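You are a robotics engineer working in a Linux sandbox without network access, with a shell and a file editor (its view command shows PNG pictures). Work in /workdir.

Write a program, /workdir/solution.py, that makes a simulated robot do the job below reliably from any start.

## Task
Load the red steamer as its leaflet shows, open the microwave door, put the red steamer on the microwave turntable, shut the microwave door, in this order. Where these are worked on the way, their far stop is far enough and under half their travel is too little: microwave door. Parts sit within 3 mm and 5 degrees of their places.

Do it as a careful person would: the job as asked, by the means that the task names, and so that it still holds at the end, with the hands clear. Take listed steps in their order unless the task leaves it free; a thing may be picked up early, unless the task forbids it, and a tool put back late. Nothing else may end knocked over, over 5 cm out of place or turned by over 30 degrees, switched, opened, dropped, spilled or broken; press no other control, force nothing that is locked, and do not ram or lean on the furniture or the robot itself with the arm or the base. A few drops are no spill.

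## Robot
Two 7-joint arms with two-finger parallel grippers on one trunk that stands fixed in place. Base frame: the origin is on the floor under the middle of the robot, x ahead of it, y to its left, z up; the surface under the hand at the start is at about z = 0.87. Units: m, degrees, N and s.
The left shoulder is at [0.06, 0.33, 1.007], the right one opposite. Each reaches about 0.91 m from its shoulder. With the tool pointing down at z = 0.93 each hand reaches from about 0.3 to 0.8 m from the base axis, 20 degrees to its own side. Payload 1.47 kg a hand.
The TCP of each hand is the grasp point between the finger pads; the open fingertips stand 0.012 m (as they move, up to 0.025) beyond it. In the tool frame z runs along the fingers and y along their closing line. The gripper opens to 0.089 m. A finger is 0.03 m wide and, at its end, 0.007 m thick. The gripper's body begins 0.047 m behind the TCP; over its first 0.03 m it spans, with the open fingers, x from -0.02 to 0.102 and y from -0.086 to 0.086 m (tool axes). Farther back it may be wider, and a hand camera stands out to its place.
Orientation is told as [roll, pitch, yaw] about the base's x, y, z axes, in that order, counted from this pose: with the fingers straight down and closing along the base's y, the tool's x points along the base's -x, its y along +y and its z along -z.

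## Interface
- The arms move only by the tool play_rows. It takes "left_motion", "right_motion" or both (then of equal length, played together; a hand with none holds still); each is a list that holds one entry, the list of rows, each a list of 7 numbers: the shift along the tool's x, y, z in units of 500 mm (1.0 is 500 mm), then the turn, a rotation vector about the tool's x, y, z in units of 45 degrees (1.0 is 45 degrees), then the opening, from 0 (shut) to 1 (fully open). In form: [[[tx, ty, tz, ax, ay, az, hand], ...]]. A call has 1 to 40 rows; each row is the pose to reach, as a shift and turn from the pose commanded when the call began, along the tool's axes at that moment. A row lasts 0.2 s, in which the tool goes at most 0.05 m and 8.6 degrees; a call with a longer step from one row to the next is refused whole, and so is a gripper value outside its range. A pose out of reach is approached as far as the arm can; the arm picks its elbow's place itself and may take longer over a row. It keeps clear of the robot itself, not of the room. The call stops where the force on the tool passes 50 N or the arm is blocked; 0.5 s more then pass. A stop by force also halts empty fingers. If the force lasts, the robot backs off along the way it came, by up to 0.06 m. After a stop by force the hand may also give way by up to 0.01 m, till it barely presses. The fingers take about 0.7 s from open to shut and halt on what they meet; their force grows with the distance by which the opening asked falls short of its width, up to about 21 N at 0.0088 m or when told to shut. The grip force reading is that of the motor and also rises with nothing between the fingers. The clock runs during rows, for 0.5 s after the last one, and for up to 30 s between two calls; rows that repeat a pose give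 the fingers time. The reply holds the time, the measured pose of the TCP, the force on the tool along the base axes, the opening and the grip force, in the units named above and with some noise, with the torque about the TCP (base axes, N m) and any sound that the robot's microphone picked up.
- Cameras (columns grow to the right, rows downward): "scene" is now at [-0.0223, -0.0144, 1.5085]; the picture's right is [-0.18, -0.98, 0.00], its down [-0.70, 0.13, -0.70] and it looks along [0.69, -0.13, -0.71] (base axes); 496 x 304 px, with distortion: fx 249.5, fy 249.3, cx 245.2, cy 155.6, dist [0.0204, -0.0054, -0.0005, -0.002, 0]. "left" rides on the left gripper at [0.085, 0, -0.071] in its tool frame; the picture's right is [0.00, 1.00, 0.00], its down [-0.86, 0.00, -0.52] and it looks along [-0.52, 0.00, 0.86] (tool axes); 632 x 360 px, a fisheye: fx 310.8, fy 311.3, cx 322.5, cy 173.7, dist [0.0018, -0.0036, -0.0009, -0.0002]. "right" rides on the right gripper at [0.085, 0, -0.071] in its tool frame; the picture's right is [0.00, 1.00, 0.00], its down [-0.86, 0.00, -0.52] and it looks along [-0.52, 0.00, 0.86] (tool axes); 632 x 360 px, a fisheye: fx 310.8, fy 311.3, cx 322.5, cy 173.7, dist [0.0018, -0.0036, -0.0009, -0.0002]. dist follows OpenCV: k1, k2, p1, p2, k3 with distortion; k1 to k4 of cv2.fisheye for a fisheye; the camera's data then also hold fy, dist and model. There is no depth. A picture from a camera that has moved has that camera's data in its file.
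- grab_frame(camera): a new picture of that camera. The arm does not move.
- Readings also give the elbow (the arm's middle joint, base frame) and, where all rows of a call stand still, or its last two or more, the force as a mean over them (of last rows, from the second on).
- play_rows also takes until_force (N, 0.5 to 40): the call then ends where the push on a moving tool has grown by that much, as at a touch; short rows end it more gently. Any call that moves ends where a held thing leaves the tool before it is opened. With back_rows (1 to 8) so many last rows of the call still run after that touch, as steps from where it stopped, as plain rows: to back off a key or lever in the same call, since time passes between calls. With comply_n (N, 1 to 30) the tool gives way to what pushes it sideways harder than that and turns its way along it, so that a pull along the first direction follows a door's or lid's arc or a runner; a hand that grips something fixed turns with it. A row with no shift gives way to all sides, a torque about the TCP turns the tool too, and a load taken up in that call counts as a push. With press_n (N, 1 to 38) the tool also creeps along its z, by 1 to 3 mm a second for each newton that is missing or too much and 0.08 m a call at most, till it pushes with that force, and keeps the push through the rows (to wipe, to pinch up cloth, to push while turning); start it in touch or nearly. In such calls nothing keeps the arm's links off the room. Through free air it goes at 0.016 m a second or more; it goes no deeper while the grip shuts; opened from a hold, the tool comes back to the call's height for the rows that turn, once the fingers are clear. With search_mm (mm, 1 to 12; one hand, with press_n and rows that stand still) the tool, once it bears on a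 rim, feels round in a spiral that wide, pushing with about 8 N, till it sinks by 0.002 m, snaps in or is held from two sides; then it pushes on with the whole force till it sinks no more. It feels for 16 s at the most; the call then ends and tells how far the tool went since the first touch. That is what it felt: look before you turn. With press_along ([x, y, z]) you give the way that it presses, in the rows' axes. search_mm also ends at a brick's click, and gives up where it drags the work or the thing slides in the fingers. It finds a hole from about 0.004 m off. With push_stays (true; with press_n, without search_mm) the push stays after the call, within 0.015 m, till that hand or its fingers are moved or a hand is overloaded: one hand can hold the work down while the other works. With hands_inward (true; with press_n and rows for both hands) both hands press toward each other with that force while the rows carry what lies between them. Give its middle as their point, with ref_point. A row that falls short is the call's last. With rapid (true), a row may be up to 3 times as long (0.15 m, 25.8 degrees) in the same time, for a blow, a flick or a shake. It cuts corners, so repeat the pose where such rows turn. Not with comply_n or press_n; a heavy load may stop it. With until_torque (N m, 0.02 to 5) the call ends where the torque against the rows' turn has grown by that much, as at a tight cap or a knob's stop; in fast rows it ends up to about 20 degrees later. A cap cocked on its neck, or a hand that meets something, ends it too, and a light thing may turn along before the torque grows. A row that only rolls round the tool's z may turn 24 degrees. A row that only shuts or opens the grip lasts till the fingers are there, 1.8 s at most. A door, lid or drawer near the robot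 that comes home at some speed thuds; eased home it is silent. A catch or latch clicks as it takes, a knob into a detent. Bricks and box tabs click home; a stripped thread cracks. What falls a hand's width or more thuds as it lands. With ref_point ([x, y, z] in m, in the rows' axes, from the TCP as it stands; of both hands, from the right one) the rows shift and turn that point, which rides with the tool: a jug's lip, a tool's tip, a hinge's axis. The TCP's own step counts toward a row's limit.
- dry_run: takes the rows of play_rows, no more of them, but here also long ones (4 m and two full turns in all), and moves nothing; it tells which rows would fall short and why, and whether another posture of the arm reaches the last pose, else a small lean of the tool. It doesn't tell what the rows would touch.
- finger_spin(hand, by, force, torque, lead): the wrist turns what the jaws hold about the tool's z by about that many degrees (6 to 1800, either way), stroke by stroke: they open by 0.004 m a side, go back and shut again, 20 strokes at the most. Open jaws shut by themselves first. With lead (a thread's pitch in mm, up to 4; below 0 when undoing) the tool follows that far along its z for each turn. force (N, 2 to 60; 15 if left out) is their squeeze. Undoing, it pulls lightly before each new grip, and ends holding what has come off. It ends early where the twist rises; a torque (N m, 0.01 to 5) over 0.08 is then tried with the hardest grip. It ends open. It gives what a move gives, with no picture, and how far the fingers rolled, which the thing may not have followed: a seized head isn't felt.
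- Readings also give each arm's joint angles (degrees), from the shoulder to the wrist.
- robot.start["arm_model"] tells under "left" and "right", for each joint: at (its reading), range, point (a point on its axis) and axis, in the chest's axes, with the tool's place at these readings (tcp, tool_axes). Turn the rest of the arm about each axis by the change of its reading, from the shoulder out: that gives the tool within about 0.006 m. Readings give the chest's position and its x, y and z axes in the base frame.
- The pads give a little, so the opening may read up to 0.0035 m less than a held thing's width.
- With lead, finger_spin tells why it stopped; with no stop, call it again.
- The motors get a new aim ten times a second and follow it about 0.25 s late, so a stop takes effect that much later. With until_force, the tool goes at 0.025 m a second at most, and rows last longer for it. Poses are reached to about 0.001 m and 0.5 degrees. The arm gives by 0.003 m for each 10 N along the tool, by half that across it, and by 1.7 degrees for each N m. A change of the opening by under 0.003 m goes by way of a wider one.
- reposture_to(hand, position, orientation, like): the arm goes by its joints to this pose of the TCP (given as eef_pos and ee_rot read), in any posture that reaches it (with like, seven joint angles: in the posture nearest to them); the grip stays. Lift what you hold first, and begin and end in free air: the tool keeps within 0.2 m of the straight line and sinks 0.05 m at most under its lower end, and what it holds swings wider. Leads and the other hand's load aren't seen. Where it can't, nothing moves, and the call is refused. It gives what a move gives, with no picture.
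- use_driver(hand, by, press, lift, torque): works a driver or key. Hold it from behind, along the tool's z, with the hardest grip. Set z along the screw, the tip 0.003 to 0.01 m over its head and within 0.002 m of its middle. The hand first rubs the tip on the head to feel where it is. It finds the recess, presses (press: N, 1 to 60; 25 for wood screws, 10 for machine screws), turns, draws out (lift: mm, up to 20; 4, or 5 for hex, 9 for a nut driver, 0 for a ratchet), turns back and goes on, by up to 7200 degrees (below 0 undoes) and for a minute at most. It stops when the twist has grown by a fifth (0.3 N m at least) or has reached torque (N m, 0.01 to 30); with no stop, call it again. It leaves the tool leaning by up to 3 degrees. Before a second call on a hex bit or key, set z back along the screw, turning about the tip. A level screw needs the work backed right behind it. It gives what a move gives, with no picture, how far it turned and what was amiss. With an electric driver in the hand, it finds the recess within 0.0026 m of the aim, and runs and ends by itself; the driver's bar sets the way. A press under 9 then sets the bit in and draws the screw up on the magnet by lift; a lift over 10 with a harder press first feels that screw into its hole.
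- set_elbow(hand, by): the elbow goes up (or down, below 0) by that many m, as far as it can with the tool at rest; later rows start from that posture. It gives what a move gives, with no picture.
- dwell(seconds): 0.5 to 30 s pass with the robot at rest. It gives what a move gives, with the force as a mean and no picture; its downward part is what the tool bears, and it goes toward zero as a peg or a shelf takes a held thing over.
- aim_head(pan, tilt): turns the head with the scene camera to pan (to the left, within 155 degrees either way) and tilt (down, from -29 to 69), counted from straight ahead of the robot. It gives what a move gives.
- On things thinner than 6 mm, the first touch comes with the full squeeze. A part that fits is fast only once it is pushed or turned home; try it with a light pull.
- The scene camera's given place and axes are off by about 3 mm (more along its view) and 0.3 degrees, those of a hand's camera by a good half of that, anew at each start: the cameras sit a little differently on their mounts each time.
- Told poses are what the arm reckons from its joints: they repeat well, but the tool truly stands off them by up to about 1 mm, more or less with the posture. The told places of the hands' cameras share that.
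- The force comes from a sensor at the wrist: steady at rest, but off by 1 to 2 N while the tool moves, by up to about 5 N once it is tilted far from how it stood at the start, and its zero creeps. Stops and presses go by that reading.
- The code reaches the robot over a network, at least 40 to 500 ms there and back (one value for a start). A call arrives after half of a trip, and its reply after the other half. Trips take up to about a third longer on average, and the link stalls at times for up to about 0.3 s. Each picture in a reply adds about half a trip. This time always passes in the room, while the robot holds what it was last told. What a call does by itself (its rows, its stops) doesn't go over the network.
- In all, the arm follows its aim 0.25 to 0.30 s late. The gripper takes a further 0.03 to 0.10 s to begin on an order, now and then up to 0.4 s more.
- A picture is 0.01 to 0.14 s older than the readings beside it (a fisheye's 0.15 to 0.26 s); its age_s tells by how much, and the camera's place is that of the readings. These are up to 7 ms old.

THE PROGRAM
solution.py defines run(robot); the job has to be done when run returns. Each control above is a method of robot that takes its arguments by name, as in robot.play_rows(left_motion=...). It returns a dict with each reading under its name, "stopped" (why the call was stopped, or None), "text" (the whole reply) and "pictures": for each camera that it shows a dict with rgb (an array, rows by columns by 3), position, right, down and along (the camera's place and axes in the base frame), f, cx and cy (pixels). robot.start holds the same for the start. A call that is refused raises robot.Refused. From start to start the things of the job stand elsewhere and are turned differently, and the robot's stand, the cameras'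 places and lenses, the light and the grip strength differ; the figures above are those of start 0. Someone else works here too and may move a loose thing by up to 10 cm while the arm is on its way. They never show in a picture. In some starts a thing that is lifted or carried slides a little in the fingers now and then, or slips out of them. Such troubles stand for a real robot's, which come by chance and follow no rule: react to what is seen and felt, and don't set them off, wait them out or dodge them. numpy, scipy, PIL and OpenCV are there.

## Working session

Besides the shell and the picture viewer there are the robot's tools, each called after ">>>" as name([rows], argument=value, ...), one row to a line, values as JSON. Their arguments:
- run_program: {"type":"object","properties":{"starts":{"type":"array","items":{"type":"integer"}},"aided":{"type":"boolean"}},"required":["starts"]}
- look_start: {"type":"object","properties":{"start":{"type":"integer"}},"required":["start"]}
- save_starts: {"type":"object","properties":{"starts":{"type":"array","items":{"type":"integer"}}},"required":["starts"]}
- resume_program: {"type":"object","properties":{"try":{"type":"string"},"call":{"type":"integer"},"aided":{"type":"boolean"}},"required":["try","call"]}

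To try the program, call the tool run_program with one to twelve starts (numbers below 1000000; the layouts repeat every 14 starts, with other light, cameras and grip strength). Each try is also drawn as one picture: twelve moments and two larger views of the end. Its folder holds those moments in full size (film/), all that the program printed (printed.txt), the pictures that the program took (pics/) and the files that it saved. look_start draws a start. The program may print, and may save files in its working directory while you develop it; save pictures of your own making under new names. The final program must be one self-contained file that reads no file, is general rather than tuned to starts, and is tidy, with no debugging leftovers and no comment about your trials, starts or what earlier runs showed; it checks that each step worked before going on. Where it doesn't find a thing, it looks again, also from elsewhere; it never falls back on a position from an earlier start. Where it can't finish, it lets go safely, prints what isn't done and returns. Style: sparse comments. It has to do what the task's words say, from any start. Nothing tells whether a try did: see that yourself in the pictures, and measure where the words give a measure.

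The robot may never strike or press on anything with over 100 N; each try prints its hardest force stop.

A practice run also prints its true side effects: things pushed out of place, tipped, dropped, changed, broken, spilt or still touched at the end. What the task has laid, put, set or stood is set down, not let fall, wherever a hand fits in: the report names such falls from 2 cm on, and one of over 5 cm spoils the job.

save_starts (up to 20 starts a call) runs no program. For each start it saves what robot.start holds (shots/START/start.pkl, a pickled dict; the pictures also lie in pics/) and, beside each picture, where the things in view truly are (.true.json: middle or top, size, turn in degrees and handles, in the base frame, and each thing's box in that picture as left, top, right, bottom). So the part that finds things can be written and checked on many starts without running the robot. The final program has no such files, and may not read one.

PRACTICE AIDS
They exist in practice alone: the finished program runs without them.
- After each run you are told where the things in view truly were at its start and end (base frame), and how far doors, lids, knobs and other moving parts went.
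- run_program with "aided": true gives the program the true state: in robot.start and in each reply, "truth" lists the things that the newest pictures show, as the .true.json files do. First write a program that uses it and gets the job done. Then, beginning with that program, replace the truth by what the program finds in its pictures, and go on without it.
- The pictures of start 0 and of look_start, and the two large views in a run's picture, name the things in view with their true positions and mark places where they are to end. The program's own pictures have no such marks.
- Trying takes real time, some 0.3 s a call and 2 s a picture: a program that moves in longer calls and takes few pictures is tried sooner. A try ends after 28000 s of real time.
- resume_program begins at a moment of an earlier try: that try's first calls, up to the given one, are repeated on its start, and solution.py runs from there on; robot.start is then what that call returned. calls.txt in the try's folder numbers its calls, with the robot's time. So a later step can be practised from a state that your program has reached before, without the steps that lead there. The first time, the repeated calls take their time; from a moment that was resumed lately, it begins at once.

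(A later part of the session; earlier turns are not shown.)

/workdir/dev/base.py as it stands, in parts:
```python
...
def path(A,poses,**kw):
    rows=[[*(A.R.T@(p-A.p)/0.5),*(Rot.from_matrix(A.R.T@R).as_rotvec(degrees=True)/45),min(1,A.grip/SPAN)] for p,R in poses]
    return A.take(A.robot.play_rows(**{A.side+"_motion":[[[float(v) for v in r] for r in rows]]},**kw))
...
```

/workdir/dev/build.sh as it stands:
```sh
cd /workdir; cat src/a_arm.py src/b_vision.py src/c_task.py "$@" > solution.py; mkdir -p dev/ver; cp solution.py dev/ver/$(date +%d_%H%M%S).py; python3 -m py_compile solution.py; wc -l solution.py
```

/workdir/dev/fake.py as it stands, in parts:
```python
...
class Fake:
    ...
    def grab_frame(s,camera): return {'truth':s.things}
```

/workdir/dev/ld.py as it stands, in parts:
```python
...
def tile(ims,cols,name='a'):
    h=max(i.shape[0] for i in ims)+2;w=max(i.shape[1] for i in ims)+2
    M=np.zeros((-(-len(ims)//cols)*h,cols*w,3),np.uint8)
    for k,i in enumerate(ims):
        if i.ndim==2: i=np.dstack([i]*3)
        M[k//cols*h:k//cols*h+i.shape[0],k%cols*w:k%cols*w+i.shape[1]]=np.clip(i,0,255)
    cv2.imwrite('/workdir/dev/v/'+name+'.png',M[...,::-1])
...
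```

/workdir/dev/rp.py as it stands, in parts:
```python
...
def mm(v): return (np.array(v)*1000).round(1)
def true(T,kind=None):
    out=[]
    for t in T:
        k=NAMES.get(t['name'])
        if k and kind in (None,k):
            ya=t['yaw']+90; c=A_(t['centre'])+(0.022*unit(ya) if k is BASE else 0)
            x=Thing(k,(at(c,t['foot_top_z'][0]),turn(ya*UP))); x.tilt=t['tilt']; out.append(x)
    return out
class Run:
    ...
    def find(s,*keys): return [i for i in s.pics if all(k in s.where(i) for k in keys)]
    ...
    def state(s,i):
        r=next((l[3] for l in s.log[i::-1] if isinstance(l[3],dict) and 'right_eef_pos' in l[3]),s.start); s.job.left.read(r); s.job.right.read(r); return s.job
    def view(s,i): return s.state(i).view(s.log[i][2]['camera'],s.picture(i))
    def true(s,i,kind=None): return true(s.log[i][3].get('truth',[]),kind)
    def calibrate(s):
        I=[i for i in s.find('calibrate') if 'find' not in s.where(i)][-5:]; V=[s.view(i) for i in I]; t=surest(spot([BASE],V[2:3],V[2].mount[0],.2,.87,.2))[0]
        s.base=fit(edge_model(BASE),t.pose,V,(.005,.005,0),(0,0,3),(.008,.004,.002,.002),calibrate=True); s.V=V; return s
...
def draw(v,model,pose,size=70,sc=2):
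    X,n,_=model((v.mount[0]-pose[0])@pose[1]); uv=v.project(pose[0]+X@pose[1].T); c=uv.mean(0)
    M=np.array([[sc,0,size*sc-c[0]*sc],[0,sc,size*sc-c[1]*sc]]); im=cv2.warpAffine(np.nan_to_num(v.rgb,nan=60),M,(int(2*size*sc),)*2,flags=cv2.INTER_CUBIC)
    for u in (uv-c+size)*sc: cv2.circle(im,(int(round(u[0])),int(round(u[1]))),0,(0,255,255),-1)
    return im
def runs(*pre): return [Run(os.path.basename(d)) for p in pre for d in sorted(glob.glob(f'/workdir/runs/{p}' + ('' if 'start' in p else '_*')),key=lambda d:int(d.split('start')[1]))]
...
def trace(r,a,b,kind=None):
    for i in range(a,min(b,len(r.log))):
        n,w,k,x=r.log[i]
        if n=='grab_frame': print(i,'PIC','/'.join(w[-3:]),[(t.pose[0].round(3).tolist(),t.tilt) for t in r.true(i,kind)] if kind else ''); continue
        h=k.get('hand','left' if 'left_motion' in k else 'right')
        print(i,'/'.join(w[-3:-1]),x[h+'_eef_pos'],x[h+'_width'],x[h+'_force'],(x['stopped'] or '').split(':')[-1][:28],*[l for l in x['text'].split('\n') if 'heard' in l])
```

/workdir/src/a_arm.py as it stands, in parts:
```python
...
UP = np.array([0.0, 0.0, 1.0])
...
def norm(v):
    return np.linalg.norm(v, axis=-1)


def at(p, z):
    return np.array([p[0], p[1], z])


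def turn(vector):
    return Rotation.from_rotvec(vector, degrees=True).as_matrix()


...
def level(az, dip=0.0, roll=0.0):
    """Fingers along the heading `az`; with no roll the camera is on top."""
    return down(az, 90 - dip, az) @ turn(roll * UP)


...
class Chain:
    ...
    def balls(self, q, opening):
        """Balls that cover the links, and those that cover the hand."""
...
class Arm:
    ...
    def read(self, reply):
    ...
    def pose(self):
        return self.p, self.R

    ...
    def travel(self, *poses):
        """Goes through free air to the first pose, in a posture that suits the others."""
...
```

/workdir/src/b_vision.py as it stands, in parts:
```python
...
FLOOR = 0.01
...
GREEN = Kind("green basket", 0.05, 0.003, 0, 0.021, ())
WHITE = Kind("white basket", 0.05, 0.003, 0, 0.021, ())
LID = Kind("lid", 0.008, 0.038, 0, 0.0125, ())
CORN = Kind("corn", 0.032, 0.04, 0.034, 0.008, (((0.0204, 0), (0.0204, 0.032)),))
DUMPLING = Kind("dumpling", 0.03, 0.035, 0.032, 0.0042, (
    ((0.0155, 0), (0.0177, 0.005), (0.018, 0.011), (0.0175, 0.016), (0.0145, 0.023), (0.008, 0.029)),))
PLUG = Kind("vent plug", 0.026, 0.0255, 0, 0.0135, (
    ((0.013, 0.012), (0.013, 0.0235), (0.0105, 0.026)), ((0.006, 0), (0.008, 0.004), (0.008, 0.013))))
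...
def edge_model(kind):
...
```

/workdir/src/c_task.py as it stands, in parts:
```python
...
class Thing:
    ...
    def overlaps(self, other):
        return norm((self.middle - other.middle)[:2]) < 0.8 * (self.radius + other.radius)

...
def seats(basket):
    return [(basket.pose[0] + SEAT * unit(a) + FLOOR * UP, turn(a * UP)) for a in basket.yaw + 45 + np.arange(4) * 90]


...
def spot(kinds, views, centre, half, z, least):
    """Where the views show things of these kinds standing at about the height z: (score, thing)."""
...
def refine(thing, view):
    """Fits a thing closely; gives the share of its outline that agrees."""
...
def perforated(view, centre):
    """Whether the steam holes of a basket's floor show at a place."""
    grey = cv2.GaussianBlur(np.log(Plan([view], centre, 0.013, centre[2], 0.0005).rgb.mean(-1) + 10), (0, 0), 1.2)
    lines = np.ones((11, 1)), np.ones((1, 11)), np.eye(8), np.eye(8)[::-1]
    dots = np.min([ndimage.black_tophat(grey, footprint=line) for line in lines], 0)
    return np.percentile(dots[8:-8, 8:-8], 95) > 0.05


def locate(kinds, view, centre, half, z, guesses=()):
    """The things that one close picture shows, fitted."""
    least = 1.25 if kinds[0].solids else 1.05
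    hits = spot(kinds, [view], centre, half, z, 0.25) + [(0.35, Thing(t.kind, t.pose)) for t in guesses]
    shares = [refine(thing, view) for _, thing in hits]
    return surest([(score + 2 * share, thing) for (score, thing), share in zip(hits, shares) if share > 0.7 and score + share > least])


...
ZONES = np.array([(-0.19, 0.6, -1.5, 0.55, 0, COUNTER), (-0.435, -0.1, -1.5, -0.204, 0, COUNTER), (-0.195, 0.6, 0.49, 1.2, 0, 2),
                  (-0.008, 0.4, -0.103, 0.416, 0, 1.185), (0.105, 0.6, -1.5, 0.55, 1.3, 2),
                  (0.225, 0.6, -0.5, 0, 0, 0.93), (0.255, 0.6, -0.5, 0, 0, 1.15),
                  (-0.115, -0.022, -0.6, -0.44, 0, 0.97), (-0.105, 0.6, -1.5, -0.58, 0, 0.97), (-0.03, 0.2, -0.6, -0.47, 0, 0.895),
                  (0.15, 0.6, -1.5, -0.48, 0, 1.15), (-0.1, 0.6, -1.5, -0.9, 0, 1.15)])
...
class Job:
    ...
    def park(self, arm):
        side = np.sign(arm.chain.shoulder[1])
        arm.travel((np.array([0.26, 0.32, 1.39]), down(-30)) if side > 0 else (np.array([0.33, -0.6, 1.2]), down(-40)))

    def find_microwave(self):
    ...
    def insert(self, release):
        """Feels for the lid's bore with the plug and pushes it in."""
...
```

```bash
cd /workdir
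cat dev/vt.py | head -50; ls runs/026_start107/film runs/026_start98/film
```

```text
import cv2,json,numpy as np
class P:
    def __init__(s,f):
        f=f.replace('.png','')
        d=json.load(open(f+'.json')); s.d=d
        s.bgr=cv2.imread(f+'.png'); s.o=np.array(d['position'])
        A=np.array([d['right'],d['down'],d['along']]); u,_,v=np.linalg.svd(A); s.A=u@v
    def proj(s,X):
        d=s.d;c=(np.asarray(X,float)-s.o)@s.A.T;k=d['dist']
        if d['model']=='fisheye':
            r=np.hypot(c[...,0],c[...,1])+1e-12;t=np.arctan2(r,c[...,2]);t2=t*t
            g=t*(1+t2*(k[0]+t2*(k[1]+t2*(k[2]+t2*k[3]))))/r
            return np.stack([d['f']*g*c[...,0]+d['cx'],d['fy']*g*c[...,1]+d['cy']],-1)
        x,y=c[...,0]/c[...,2],c[...,1]/c[...,2];r2=x*x+y*y;g=1+k[0]*r2+k[1]*r2*r2
        return np.stack([d['f']*(x*g+2*k[2]*x*y+k[3]*(r2+2*x*x))+d['cx'],d['fy']*(y*g+k[2]*(r2+2*y*y)+2*k[3]*x*y)+d['cy']],-1)
    def ray(s,uv):
        d=s.d;K=np.array([[d['f'],0,d['cx']],[0,d['fy'],d['cy']],[0,0,1]])
        p=np.array(uv,float).reshape(-1,1,2)
        q=(cv2.fisheye.undistortPoints(p,K,np.array(d['dist'])) if d['model']=='fisheye' else cv2.undistortPoints(p,K,np.array(d['dist']))).reshape(-1,2)
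        r=np.c_[q,np.ones(len(q))]@s.A
        return r/np.linalg.norm(r,axis=1)[:,None]
    def ortho(s,o,ex,ey,w,h,res=0.0005,grid=0.01,lab=True):
        o,ex,ey=map(lambda a:np.array(a,float),(o,ex,ey))
        a=np.arange(-w/2,w/2+1e-9,res);b=np.arange(-h/2,h/2+1e-9,res)
        X=o+a[None,:,None]*ex+b[:,None,None]*ey
        uv=s.proj(X).astype(np.float32)
        im=cv2.remap(s.bgr,uv[...,0],uv[...,1],cv2.INTER_CUBIC)
        if grid:
            for i in range(-int(w/2/grid),int(w/2/grid)+1):
                for j in range(-int(h/2/grid),int(h/2/grid)+1):
                    c=(int(round((i*grid+w/2)/res)),int(round((j*grid+h/2)/res)))
                    cv2.circle(im,c,2 if (i%5==0 and j%5==0) else 0,(255,255,0),-1)
        return im
def tri(*a):
    A=np.zeros((3,3));b=np.zeros(3);L=[]
    for p,uv in a:
        r=p.ray(uv)[0];M=np.eye(3)-np.outer(r,r);A+=M;b+=M@p.o;L.append((M,p.o))
    x=np.linalg.solve(A,b)
    return x.round(4),[round(float(np.linalg.norm(M@(x-o)))*1000,1) for M,o in L]
def tile(ims,cols,name):
    h=max(i.shape[0] for i in ims)+2;w=max(i.shape[1] for i in ims)+2
    M=np.zeros((-(-len(ims)//cols)*h,cols*w,3),np.uint8)
    for k,i in enumerate(ims):
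        if i.ndim==2: i=np.dstack([i]*3)
        M[k//cols*h:k//cols*h+i.shape[0],k%cols*w:k%cols*w+i.shape[1]]=i
    cv2.imwrite('/workdir/dev/v/'+name+'.png',M)
runs/026_start107/film:
00_0s.png
01_9s.png
02_9s.png
03_14s.png
04_19s.png
05_19s.png
06_30s.png
07_30s.png
08_36s.png
09_42s.png
10_42s.png
11_43s.png

runs/026_start98/film:
00_0s.png
01_45s.png
02_69s.png
03_106s.png
04_151s.png
05_188s.png
06_260s.png
07_324s.png
08_448s.png
09_621s.png
10_693s.png
11_731s.png
```

View /workdir/runs/026_start107/film.png

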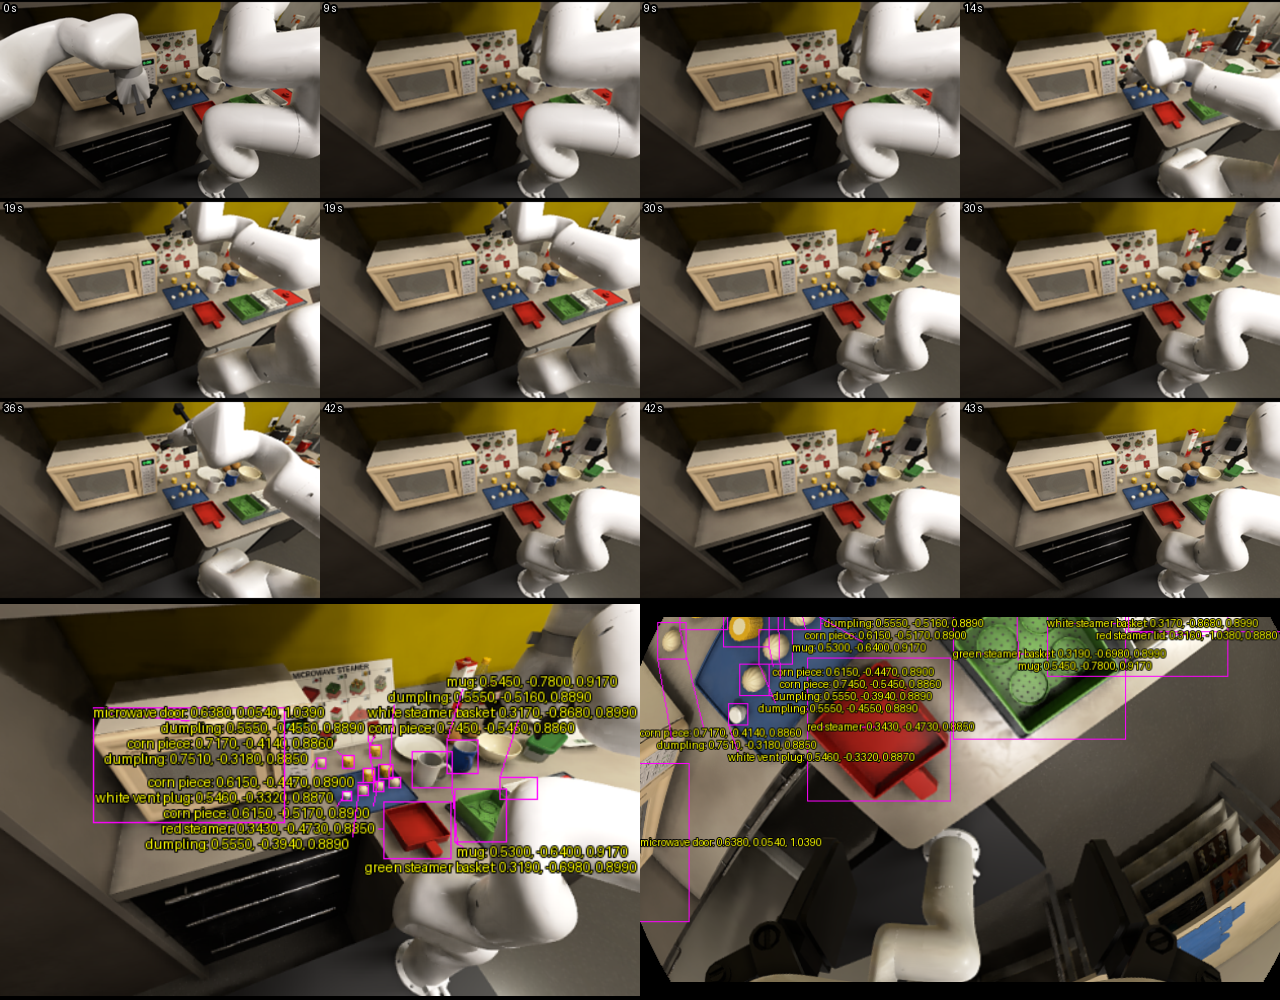

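```bash
cd /workdir && cat > dev/e16.py <<'E'

def run(robot):
    j=Job(robot); j.find_microwave(); j.park(j.left); j.park(j.right)
    for pan in (20,-30,-75):
        robot.aim_head(pan=pan,tilt=15); robot.grab_frame(camera="scene")
    for p,az in (((.38,-.3,1.2),0),((.38,-.3,1.42),0),((.36,-.05,1.25),20),((.3,-.7,1.25),-50)):
        j.right.travel((np.array(p),level(az,-25))); robot.grab_frame(camera="right")
E
sh dev/build.sh dev/e16.py
```

```text
1437 solution.py
```

>>> run_program(starts=[1], aided=true)

```text
start 1: the program crashed; ended at 19 s after 8 calls; force stops 0; side effects: none; picture: runs/027_start1/film.png
truly, at the start (base frame, m): red steamer middle [0.343, -0.339, 0.885], turned -88.0 degrees; green steamer basket middle [0.347, -0.526, 0.899], turned -92.0 degrees; corn piece middle [0.489, -0.245, 0.89], turned 23.0 degrees; corn piece middle [0.625, -0.258, 0.89], turned -32.0 degrees; corn piece middle [0.624, -0.381, 0.89], turned -40.0 degrees; corn piece middle [0.668, -0.476, 0.886], turned -90.0 degrees; white steamer basket middle [0.342, -0.696, 0.899], turned -92.0 degrees; dumpling middle [0.555, -0.234, 0.889], turned -90.0 degrees; dumpling middle [0.555, -0.295, 0.889], turned -90.0 degrees; dumpling middle [0.734, -0.308, 0.885], turned -170.0 degrees; dumpling middle [0.555, -0.417, 0.889], turned -90.0 degrees; red steamer lid middle [0.337, -0.866, 0.888], turned -92.0 degrees; white vent plug middle [0.485, -0.314, 0.887], turned 17.0 degrees; microwave door middle [0.638, 0.154, 1.039], turned to 0.0 degrees (shut 0.0, open 100.0); one key middle [0.615, -0.066, 1.076], slid to -0.0 (shut 0.0, open 0.001); power level key middle [0.615, -0.08, 1.096], slid to -0.0 (shut 0.0, open 0.001)
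truly, at the end (base frame, m): red steamer middle [0.343, -0.339, 0.885], turned -88.0 degrees; green steamer basket middle [0.347, -0.526, 0.899], turned -92.0 degrees; corn piece middle [0.489, -0.245, 0.89], turned 23.0 degrees; corn piece middle [0.625, -0.258, 0.89], turned -32.0 degrees; corn piece middle [0.624, -0.381, 0.89], turned -40.0 degrees; corn piece middle [0.668, -0.476, 0.886], turned -90.0 degrees; white steamer basket middle [0.342, -0.696, 0.899], turned -92.0 degrees; dumpling middle [0.555, -0.234, 0.889], turned -90.0 degrees; dumpling middle [0.555, -0.295, 0.889], turned -90.0 degrees; dumpling middle [0.734, -0.308, 0.885], turned -170.0 degrees; dumpling middle [0.555, -0.417, 0.889], turned -90.0 degrees; red steamer lid middle [0.337, -0.866, 0.888], turned -92.0 degrees; white vent plug middle [0.485, -0.314, 0.887], turned 17.0 degrees; microwave door middle [0.638, 0.154, 1.039], turned to 0.0 degrees (shut 0.0, open 100.0); long steamer tray middle [0.342, -0.696, 0.875], turned -92.0 degrees; mug middle [0.53, -0.54, 0.917], turned -125.0 degrees
truly, parts that move: microwave door turns from 0 (shut) to 100 (open) degrees: 0 at the start, 0 to 0 on the way, 0 at the end; one key slides from 0 (shut) to 1 (open) mm: -0 at the start, -0 to -0 on the way, -0 at the end; power level key slides from 0 (shut) to 1 (open) mm: -0 at the start, -0 to -0 on the way, -0 at the end; reheat key slides from 0 (shut) to 1 (open) mm: -0 at the start, -0 to -0 on the way, -0 at the end; hot drink key slides from 0 (shut) to 1 (open) mm: -0 at the start, -0 to -0 on the way, -0 at the end
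Traceback (most recent call last):
  File "solution.py", line 1437, in run
    j.right.travel((np.array(p),level(az,-25))); robot.grab_frame(camera="right")
    ~~~~~~~~~~~~~~^^^^^^^^^^^^^^^^^^^^^^^^^^^^^
  File "solution.py", line 371, in travel
    raise Trouble(f"the {self.side} arm finds no way to {np.round(poses[0][0], 2)}")
<run_path>.Trouble: the right arm finds no way to [ 0.38 -0.3   1.2 ]
```

```bash
cd /workdir && cat > dev/e16.py <<'E'

def run(robot):
    j=Job(robot); j.oven=(np.array([.6144,-.0441,0]),turn(-.95*UP))
    for p,az,dip in (((.48,-.5,1.2),-10,5),((.48,-.5,1.42),-10,0),((.48,-.05,1.25),20,0),((.48,-.05,1.42),20,0),((.36,-.8,1.2),-50,-10)):
        try: j.right.travel((np.array(p),level(az,dip))); robot.grab_frame(camera="right")
        except Trouble as e: print(e)
E
sh dev/build.sh dev/e16.py
```

```text
1436 solution.py
```

>>> resume_program(try="027_start1", call=8, aided=true)

```text
start 1: the program ran to its end; ended at 39 s after 12 calls; force stops 0; side effects: none; picture: runs/028_start1/film.png
truly, at the start (base frame, m): red steamer middle [0.343, -0.339, 0.885], turned -88.0 degrees; green steamer basket middle [0.347, -0.526, 0.899], turned -92.0 degrees; corn piece middle [0.489, -0.245, 0.89], turned 23.0 degrees; corn piece middle [0.625, -0.258, 0.89], turned -32.0 degrees; corn piece middle [0.624, -0.381, 0.89], turned -40.0 degrees; corn piece middle [0.668, -0.476, 0.886], turned -90.0 degrees; white steamer basket middle [0.342, -0.696, 0.899], turned -92.0 degrees; dumpling middle [0.555, -0.234, 0.889], turned -90.0 degrees; dumpling middle [0.555, -0.295, 0.889], turned -90.0 degrees; dumpling middle [0.734, -0.308, 0.885], turned -170.0 degrees; dumpling middle [0.555, -0.417, 0.889], turned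 -90.0 degrees; red steamer lid middle [0.337, -0.866, 0.888], turned -92.0 degrees; white vent plug middle [0.485, -0.314, 0.887], turned 17.0 degrees; microwave door middle [0.638, 0.154, 1.039], turned to 0.0 degrees (shut 0.0, open 100.0); one key middle [0.615, -0.066, 1.076], slid to -0.0 (shut 0.0, open 0.001); power level key middle [0.615, -0.08, 1.096], slid to -0.0 (shut 0.0, open 0.001)
truly, at the end (base frame, m): red steamer middle [0.343, -0.339, 0.885], turned -88.0 degrees; green steamer basket middle [0.347, -0.526, 0.899], turned -92.0 degrees; corn piece middle [0.489, -0.245, 0.89], turned 23.0 degrees; corn piece middle [0.625, -0.258, 0.89], turned -32.0 degrees; corn piece middle [0.624, -0.381, 0.89], turned -40.0 degrees; corn piece middle [0.668, -0.476, 0.886], turned -90.0 degrees; white steamer basket middle [0.342, -0.696, 0.899], turned -92.0 degrees; dumpling middle [0.555, -0.234, 0.889], turned -90.0 degrees; dumpling middle [0.555, -0.295, 0.889], turned -90.0 degrees; dumpling middle [0.555, -0.417, 0.889], turned -90.0 degrees; red steamer lid middle [0.337, -0.866, 0.888], turned -92.0 degrees; white vent plug middle [0.485, -0.314, 0.887], turned 17.0 degrees; microwave door middle [0.638, 0.154, 1.039], turned to 0.0 degrees (shut 0.0, open 100.0); long steamer tray middle [0.342, -0.696, 0.875], turned -92.0 degrees; cereal bowl middle [0.565, -0.85, 0.904], turned -90.0 degrees; mug middle [0.545, -0.68, 0.917], turned 160.0 degrees
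truly, parts that move: microwave door turns from 0 (shut) to 100 (open) degrees: 0 at the start, 0 to 0 on the way, 0 at the end; one key slides from 0 (shut) to 1 (open) mm: -0 at the start, -0 to -0 on the way, -0 at the end; power level key slides from 0 (shut) to 1 (open) mm: -0 at the start, -0 to -0 on the way, -0 at the end; reheat key slides from 0 (shut) to 1 (open) mm: -0 at the start, -0 to -0 on the way, -0 at the end; hot drink key slides from 0 (shut) to 1 (open) mm: -0 at the start, -0 to -0 on the way, -0 at the end; soup key slides from 0 (shut) to 1 (open) mm: -0 at the start, -0 to -0 on the way, -0 at the end
```

```bash
cd /workdir && ls runs/027_start1/pics/*.png runs/028_start1/pics/*.png; cat > dev/t.py <<'E'
import sys,glob; sys.path.insert(0,'dev'); from vt import *
fs=sorted(glob.glob('runs/027_start1/pics/*scene.png'))[1:]; fs=fs[::len(fs)//3][:3]+sorted(glob.glob('runs/028_start1/pics/*right.png'))[-5:]; print(fs)
tile([np.uint8(255*(cv2.imread(f)/255)**.7) for f in fs],2,'a')
E
python3 dev/t.py
```

```text
runs/027_start1/pics/000_left.png
runs/027_start1/pics/000_right.png
runs/027_start1/pics/000_scene.png
runs/027_start1/pics/006_scene.png
runs/027_start1/pics/008_scene.png
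runs/027_start1/pics/010_scene.png
runs/028_start1/pics/011_scene.png
runs/028_start1/pics/014_right.png
runs/028_start1/pics/017_right.png
runs/028_start1/pics/020_right.png
runs/028_start1/pics/022_right.png
runs/028_start1/pics/026_right.png
['runs/027_start1/pics/006_scene.png', 'runs/027_start1/pics/008_scene.png', 'runs/027_start1/pics/010_scene.png', 'runs/028_start1/pics/014_right.png', 'runs/028_start1/pics/017_right.png', 'runs/028_start1/pics/020_right.png', 'runs/028_start1/pics/022_right.png', 'runs/028_start1/pics/026_right.png']
```

View /workdir/dev/v/a.png

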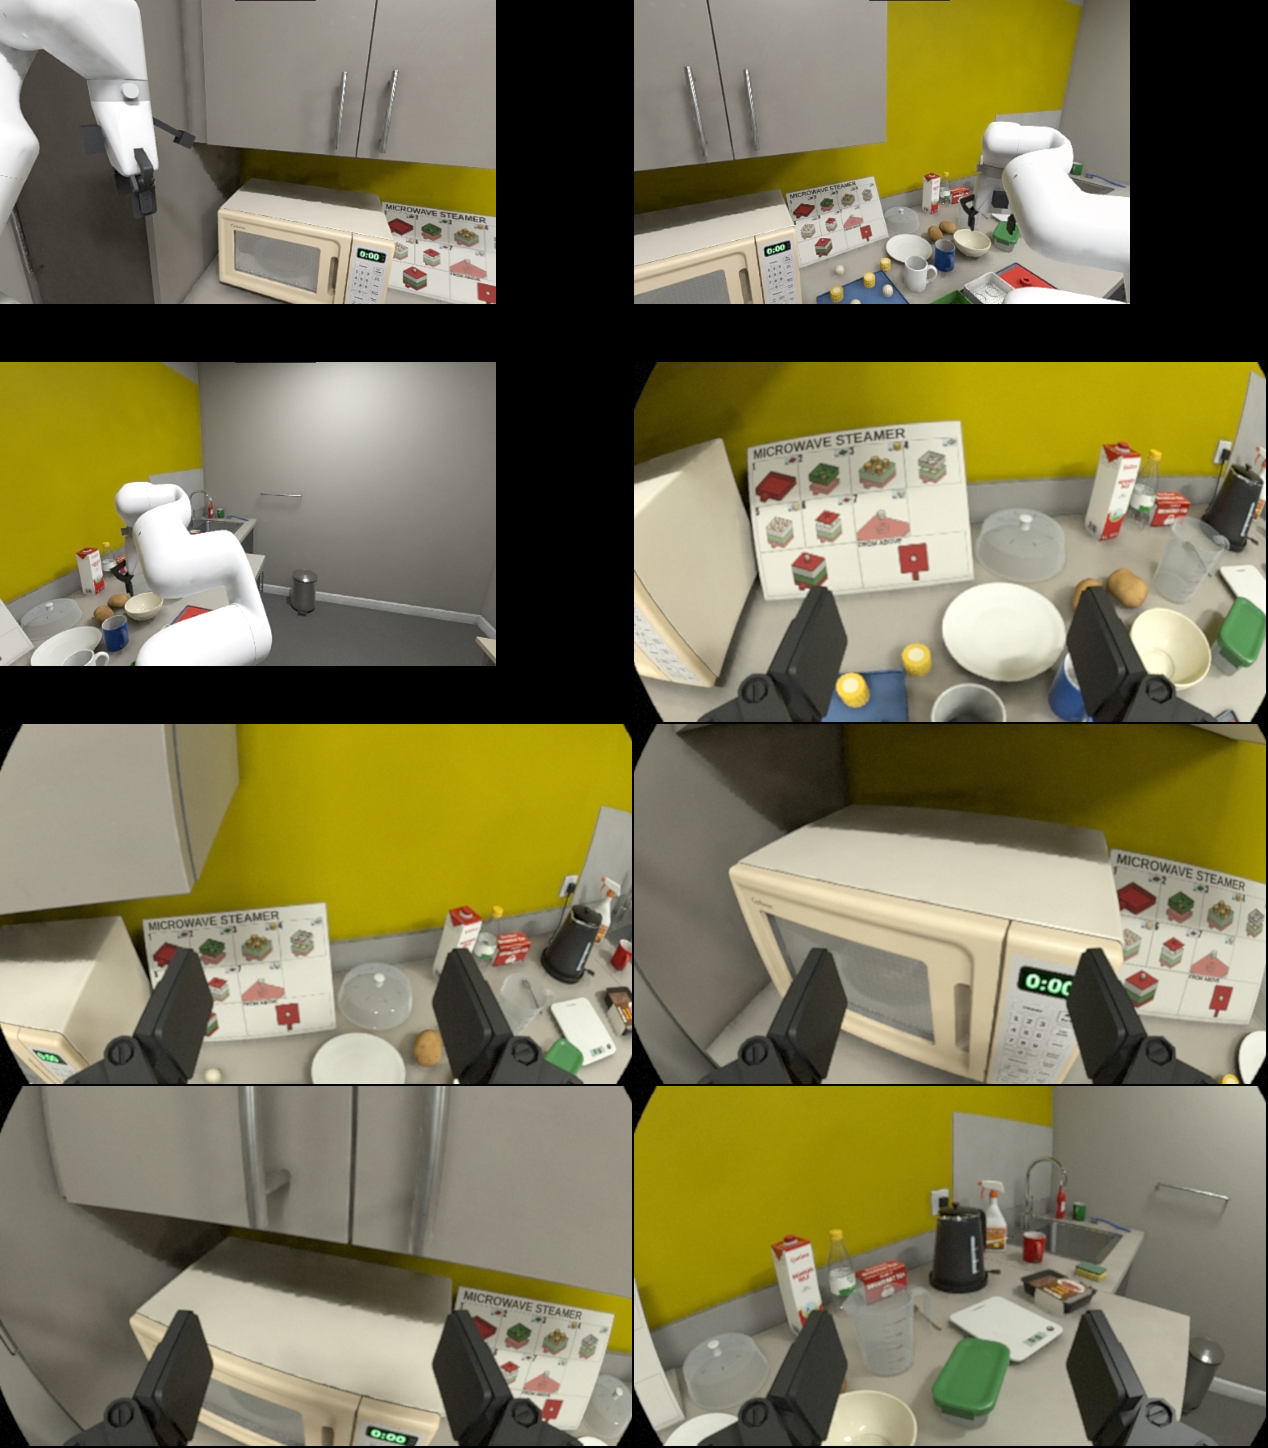

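```bash
cd /workdir && cat > dev/t.py <<'E'
import sys,glob; sys.path.insert(0,'dev'); from vt import *
s1,s2=P('runs/027_start1/pics/006_scene'),P('runs/027_start1/pics/008_scene'); r2,r4=P('runs/028_start1/pics/017_right'),P('runs/028_start1/pics/022_right')
print('right bottom corner',tri((s2,(886-634,141)),(r2,(190,891-724))))
print('door gap bottom',tri((s1,(356,157)),(r4,(351,1243-1086))))
print('left handle bottom',tri((s1,(338,150)),(r4,(256,1227-1086))))
print('right handle bottom',tri((s1,(383,153)),(r4,(417,1254-1086))))
print('left corner',tri((s1,(207,144)),(r4,(68,1198-1086))))
E
python3 dev/t.py; cat > dev/t2.py <<'E'
exec(open('/workdir/dev/rp.py').read())
for r in runs('026'):
    for i,(n,w,k,x) in enumerate(r.log):
        if isinstance(x,dict) and x.get('stopped') and ('limit' in x['stopped'] or 'block' in x['stopped']):
            h=k.get('hand','left' if 'left_motion' in k else 'right'); a=getattr(r.state(i),h)
            cube=a.p+np.array(list(itertools.product((.07,.112),(-.02,.02),(-.064,-.098))))@a.R.T-r.o
            L=a.chain.balls(a.q,0)[0][0]; L=L[L[:,2]+L[:,3]>1.33]
            print(r.name,i,w[-4:-1],(a.p-r.o).round(3),'cam',cube[cube[:,0].argmax()].round(3),'link',((L[:,0]+L[:,3]).max()-r.o[0]).round(3),x[h+'_force'],x[h+'_ft_torque'])
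E
python3 dev/t2.py
```

```text
right bottom corner (array([ 0.5978, -0.4281,  1.4059]), [0.5, 0.5])
door gap bottom (array([ 0.603 , -0.0272,  1.4013]), [0.1, 0.1])
left handle bottom (array([0.5527, 0.0166, 1.4279]), [1.3, 1.3])
right handle bottom (array([ 0.558 , -0.0743,  1.4263]), [0.1, 0.1])
left corner (array([0.5989, 0.3768, 1.406 ]), [2.0, 2.0])
026_start98 444 ['open_door', 'push_door', 'travel'] [0.566 0.152 1.3  ] cam [0.615 0.152 1.42 ] link 0.493 [-4.0, 1.8, 0.2] [-0.2, -0.41, 0.07]
026_start98 447 ['open_door', 'push_door', 'move'] [0.57  0.135 1.294] cam [0.615 0.139 1.416] link 0.492 [-1.3, -0.3, 0.9] [0.05, -0.06, 0.06]
026_start98 454 ['open_door', 'push_door', 'travel'] [0.56  0.165 1.304] cam [0.615 0.162 1.422] link 0.495 [-3.4, -0.5, 0.0] [0.05, -0.3, -0.05]
026_start98 457 ['open_door', 'push_door', 'move'] [0.572 0.124 1.284] cam [0.615 0.129 1.408] link 0.493 [-1.9, 0.6, 0.5] [-0.06, -0.14, 0.02]
026_start99 435 ['open_door', 'push_door', 'travel'] [0.565 0.173 1.307] cam [0.615 0.175 1.428] link 0.493 [-7.0, 0.6, -3.4] [-0.06, -0.68, -0.02]
026_start99 442 ['open_door', 'push_door', 'move'] [0.574 0.149 1.294] cam [0.614 0.158 1.418] link 0.49 [-1.2, -0.4, -0.4] [0.05, -0.13, 0.02]
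026_start99 449 ['open_door', 'push_door', 'travel'] [0.546 0.198 1.312] cam [0.615 0.189 1.422] link 0.501 [-0.9, -0.4, -0.5] [0.07, -0.12, 0.01]
026_start99 453 ['open_door', 'push_door', 'move'] [0.568 0.14  1.29 ] cam [0.614 0.145 1.412] link 0.492 [-1.3, -0.5, 0.2] [0.06, -0.15, 0.04]
026_start100 416 ['survey', 'look', 'travel'] [ 0.596 -0.22   1.268] cam [ 0.618 -0.252  1.393] link 0.494 [-0.9, 0.3, -0.1] [-0.02, -0.09, -0.04]
026_start100 501 ['open_door', 'push_door', 'travel'] [0.547 0.191 1.312] cam [0.615 0.182 1.423] link 0.501 [0.0, -1.1, -0.6] [0.13, -0.03, 0.07]
026_start100 504 ['open_door', 'push_door', 'move'] [0.562 0.156 1.298] cam [0.616 0.156 1.417] link 0.495 [0.3, -0.1, 0.7] [0.01, 0.09, 0.0]
026_start100 511 ['open_door', 'push_door', 'travel'] [0.547 0.19  1.312] cam [0.616 0.18  1.423] link 0.501 [0.1, -0.6, 0.1] [0.07, 0.01, 0.04]
026_start100 518 ['open_door', 'push_door', 'move'] [0.572 0.126 1.284] cam [0.614 0.133 1.408] link 0.491 [-0.8, -0.2, 0.7] [0.06, 0.03, 0.04]
026_start102 466 ['open_door', 'push_door', 'travel'] [0.549 0.186 1.31 ] cam [0.616 0.177 1.421] link 0.5 [-0.8, 0.5, 1.1] [-0.1, -0.01, -0.03]
026_start102 470 ['open_door', 'push_door', 'move'] [0.562 0.151 1.295] cam [0.615 0.151 1.414] link 0.494 [-3.6, 0.4, -0.4] [-0.08, -0.28, 0.02]
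026_start102 477 ['open_door', 'push_door', 'travel'] [0.549 0.19  1.31 ] cam [0.616 0.181 1.421] link 0.5 [-8.8, 2.6, 1.9] [-0.43, -1.34, -0.02]
026_start102 480 ['open_door', 'push_door', 'move'] [0.565 0.147 1.291] cam [0.615 0.149 1.412] link 0.492 [-1.4, 1.5, 0.3] [-0.17, -0.15, -0.12]
026_start107 5 ['survey', 'look', 'travel'] [ 0.603 -0.244  1.278] cam [ 0.614 -0.224  1.406] link 0.491 [-7.8, 0.5, -3.1] [-0.11, -0.88, -0.22]
026_start107 12 ['survey', 'look', 'travel'] [ 0.603 -0.242  1.279] cam [ 0.611 -0.222  1.407] link 0.489 [-7.8, 2.6, -1.6] [-0.25, -0.83, -0.33]
026_start108 453 ['open_door', 'push_door', 'travel'] [0.574 0.102 1.275] cam [0.617 0.107 1.398] link 0.495 [0.3, 0.1, -1.4] [-0.05, -0.11, -0.03]
026_start109 450 ['open_door', 'push_door', 'travel'] [0.545 0.195 1.314] cam [0.614 0.185 1.424] link 0.5 [-1.9, 0.1, 1.1] [0.0, -0.13, 0.01]
026_start109 454 ['open_door', 'push_door', 'move'] [0.559 0.16  1.3  ] cam [0.615 0.159 1.418] link 0.495 [-3.0, 0.6, 0.3] [-0.05, -0.31, 0.05]
026_start109 461 ['open_door', 'push_door', 'travel'] [0.561 0.184 1.309] cam [0.615 0.184 1.428] link 0.494 [-3.1, 1.5, 0.9] [-0.15, -0.32, 0.01]
026_start109 464 ['open_door', 'push_door', 'move'] [0.568 0.157 1.301] cam [0.614 0.161 1.423] link 0.491 [-3.2, 1.2, 0.6] [-0.13, -0.34, 0.06]
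026_start110 510 ['open_door', 'push_door', 'travel'] [0.548 0.186 1.31 ] cam [0.614 0.177 1.422] link 0.499 [-1.5, 0.7, -0.1] [-0.13, -0.19, -0.04]
026_start110 515 ['open_door', 'push_door', 'move'] [0.566 0.138 1.291] cam [0.615 0.141 1.412] link 0.493 [-0.9, 0.4, -0.3] [-0.08, -0.13, -0.05]
026_start110 522 ['open_door', 'push_door', 'travel'] [0.564 0.171 1.305] cam [0.615 0.171 1.425] link 0.493 [-5.6, 1.0, -2.9] [-0.15, -0.56, -0.07]
026_start110 525 ['open_door', 'push_door', 'move'] [0.57  0.147 1.296] cam [0.614 0.152 1.419] link 0.491 [-1.5, 0.9, -0.3] [-0.13, -0.22, -0.06]
```

```bash
cd /workdir && export OMP_NUM_THREADS=1
cat > dev/t.py <<'E'
exec(open('/workdir/dev/rp.py').read())
ims=[]
for r in runs('026_start100','026_start104','026_start110'):
    r.calibrate()
    for i in r.find('fill','recheck'):
        v=r.view(i); B=max((t for t in r.true(i) if t.kind in (GREEN,WHITE)),key=lambda t:t.pose[0][2]); k=CORN if B.kind is GREEN else DUMPLING
        T=[t for t in r.true(i,k) if t.overlaps(B) and t.pose[0][2]>.89]
        b=locate([B.kind],v,B.pose[0],.22,B.pose[0][2],[B])[0]; b.pose=(at(b.pose[0],B.pose[0][2]),b.pose[1])
        L=[t for t in locate([k],v,B.pose[0],.085,B.pose[0][2]+FLOOR) if np.abs((t.middle-B.middle)@B.pose[1]).max()<.055]
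        d=lambda t,B:min(norm((s[0]-t.pose[0])[:2]) for s in seats(B))
        L2=[t for t in L if k is CORN or not perforated(v,t.middle)]
        if len(L2)!=len(T) or any(d(t,b)>.0018 or not t.upright for t in L2) or any(t.tilt>2 for t in T):
            print(r.name,i,k.name,'true',[(float(mm(d(t,B))),t.tilt) for t in T],'seen',[(float(mm(d(t,b))),bool(t.upright),bool(perforated(v,t.middle))) for t in L])
            if len(L2)!=len(T): print('    ',[(round(float(s),2),round(float(refine(t,v)),2),float(mm(d(t,b))),bool(t.upright)) for s,t in spot([k],[v],B.pose[0],.085,B.pose[0][2]+FLOOR,.15) if d(t,b)<.008])
            ims.append(draw(v,edge_model(B.kind),B.pose,115,1.8))
tile(ims,3)
r=Run('026_start101'); trace(r,232,244,WHITE)
r=Run('026_start102'); trace(r,436,444,PLUG)
r=Run('026_start104'); trace(r,465,471,LID)
E
python3 dev/t.py
```

```text
026_start100 306 dumpling true [(1.0, 0), (2.3, 0)] seen [(2.1, True, False)]
     [(0.65, 1.0, 2.1, True), (0.62, 0.56, 4.7, True), (0.27, 0.64, 7.1, True), (0.27, 0.75, 3.3, True)]
026_start100 334 dumpling true [(1.0, 0), (1.0, 0), (2.3, 0)] seen [(2.1, True, False), (1.3, True, False), (1.0, True, False)]
026_start100 365 dumpling true [(1.0, 0), (2.9, 0), (1.0, 0), (2.3, 0)] seen [(2.1, True, False), (1.2, True, False), (1.0, True, False), (2.7, True, False)]
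026_start100 391 dumpling true [(1.0, 0), (0.0, 0), (1.0, 0), (2.3, 0)] seen [(2.1, True, False), (1.0, True, False), (0.3, True, False)]
     [(0.66, 1.0, 2.1, True), (0.63, 0.6, 4.7, True), (0.6, 0.96, 1.0, True), (0.56, 0.91, 0.3, True)]
026_start100 420 dumpling true [(1.0, 0), (0.0, 0), (1.0, 0), (2.3, 0)] seen [(2.1, True, False), (1.4, True, False), (1.0, True, False), (0.4, True, False)]
026_start104 390 dumpling true [(1.0, 0), (0.0, 0), (1.0, 0), (0.0, 0)] seen [(0.7, True, False), (0.9, True, False), (0.5, True, False)]
     [(0.69, 1.0, 0.7, True), (0.63, 0.96, 0.9, True), (0.58, 0.98, 0.5, True), (0.54, 0.62, 3.9, True)]
026_start110 279 corn true [(1.0, 0), (1.0, 0), (1.0, 0), (1.0, 8)] seen [(0.4, True, False), (1.1, True, False), (1.3, True, False), (0.8, True, False)]
232 pick/grip [0.2473, -0.6546, 0.9192] 0.0028 [-0.6, -0.8, 0.3] 
233 pick/grip [0.2473, -0.6547, 0.9192] 0.0028 [-0.7, -0.5, 0.3] 
234 put/move [0.2475, -0.6547, 0.9898] 0.0 [-0.6, -0.6, 0.0] 
235 let_go/grip [0.2476, -0.6538, 0.9898] 0.008 [-0.6, -0.6, 0.2] 
236 let_go/grip [0.2477, -0.6538, 0.9898] 0.008 [-0.6, -0.8, 0.2] 
237 let_go/grip [0.2477, -0.6538, 0.9898] 0.008 [-0.6, -0.7, 0.3] 
238 let_go/grip [0.2477, -0.6538, 0.9898] 0.008 [-0.6, -0.7, 0.4] 
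239 let_go/move [0.2474, -0.6542, 1.0493] 0.008 [-0.6, -0.5, 0.3] 
240 look/travel [0.2631, -0.2289, 1.0391] 0.008 [-0.3, -1.1, 0.0] 
241 look/grip [0.2632, -0.229, 1.0391] 0.0888 [-0.2, -1.0, -0.1] 
242 PIC recheck/look/view [([0.315, -0.653, 0.874], 0)]
243 look/travel [0.2929, -0.6264, 1.0294] 0.0888 [0.0, -0.5, -0.1] 
436 settle/move [0.2982, -0.3073, 1.0716] 0.026 [0.4, 0.4, 0.5] 
437 lower/touch [0.2979, -0.308, 1.0506] 0.026 [0.3, 0.5, 0.7] 
438 lower/touch [0.2977, -0.3081, 1.036] 0.026 [0.6, 0.1, 1.4]  the force on the tool chang heard: snap
439 lower/touch [0.2974, -0.3079, 1.0359] 0.026 [0.6, 0.4, 1.1]  the force on the tool chang
440 insert/touch [0.2978, -0.3088, 1.036] 0.026 [0.1, 0.4, 1.3]  the force on the tool chang
441 insert/touch [0.2975, -0.3086, 1.0359] 0.026 [0.5, 0.3, 1.6]  the force on the tool chang heard: pop
442 let_go/grip [0.2972, -0.3087, 1.0357] 0.0316 [0.4, 0.4, 0.6] 
443 let_go/move [0.2972, -0.309, 1.0957] 0.0316 [0.5, 0.6, 0.5] 
465 settle/move [0.3239, -0.7798, 0.911] 0.0521 [-1.3, -0.8, -0.8] 
466 pick/grip [0.3238, -0.7799, 0.9111] 0.038 [-1.1, -1.1, -0.5] 
467 pick/grip [0.3239, -0.7799, 0.9111] 0.038 [-0.8, -0.7, -0.9] 
468 put/move [0.3244, -0.7802, 0.9817] 0.0 [-0.7, -0.8, -0.6]  the held thing left the too
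469 let_go/grip [0.3243, -0.7802, 0.9816] 0.0437 [-1.0, -0.8, -0.5] 
470 let_go/move [0.3247, -0.7799, 1.0415] 0.0437 [-1.1, -0.5, -0.6] 
```

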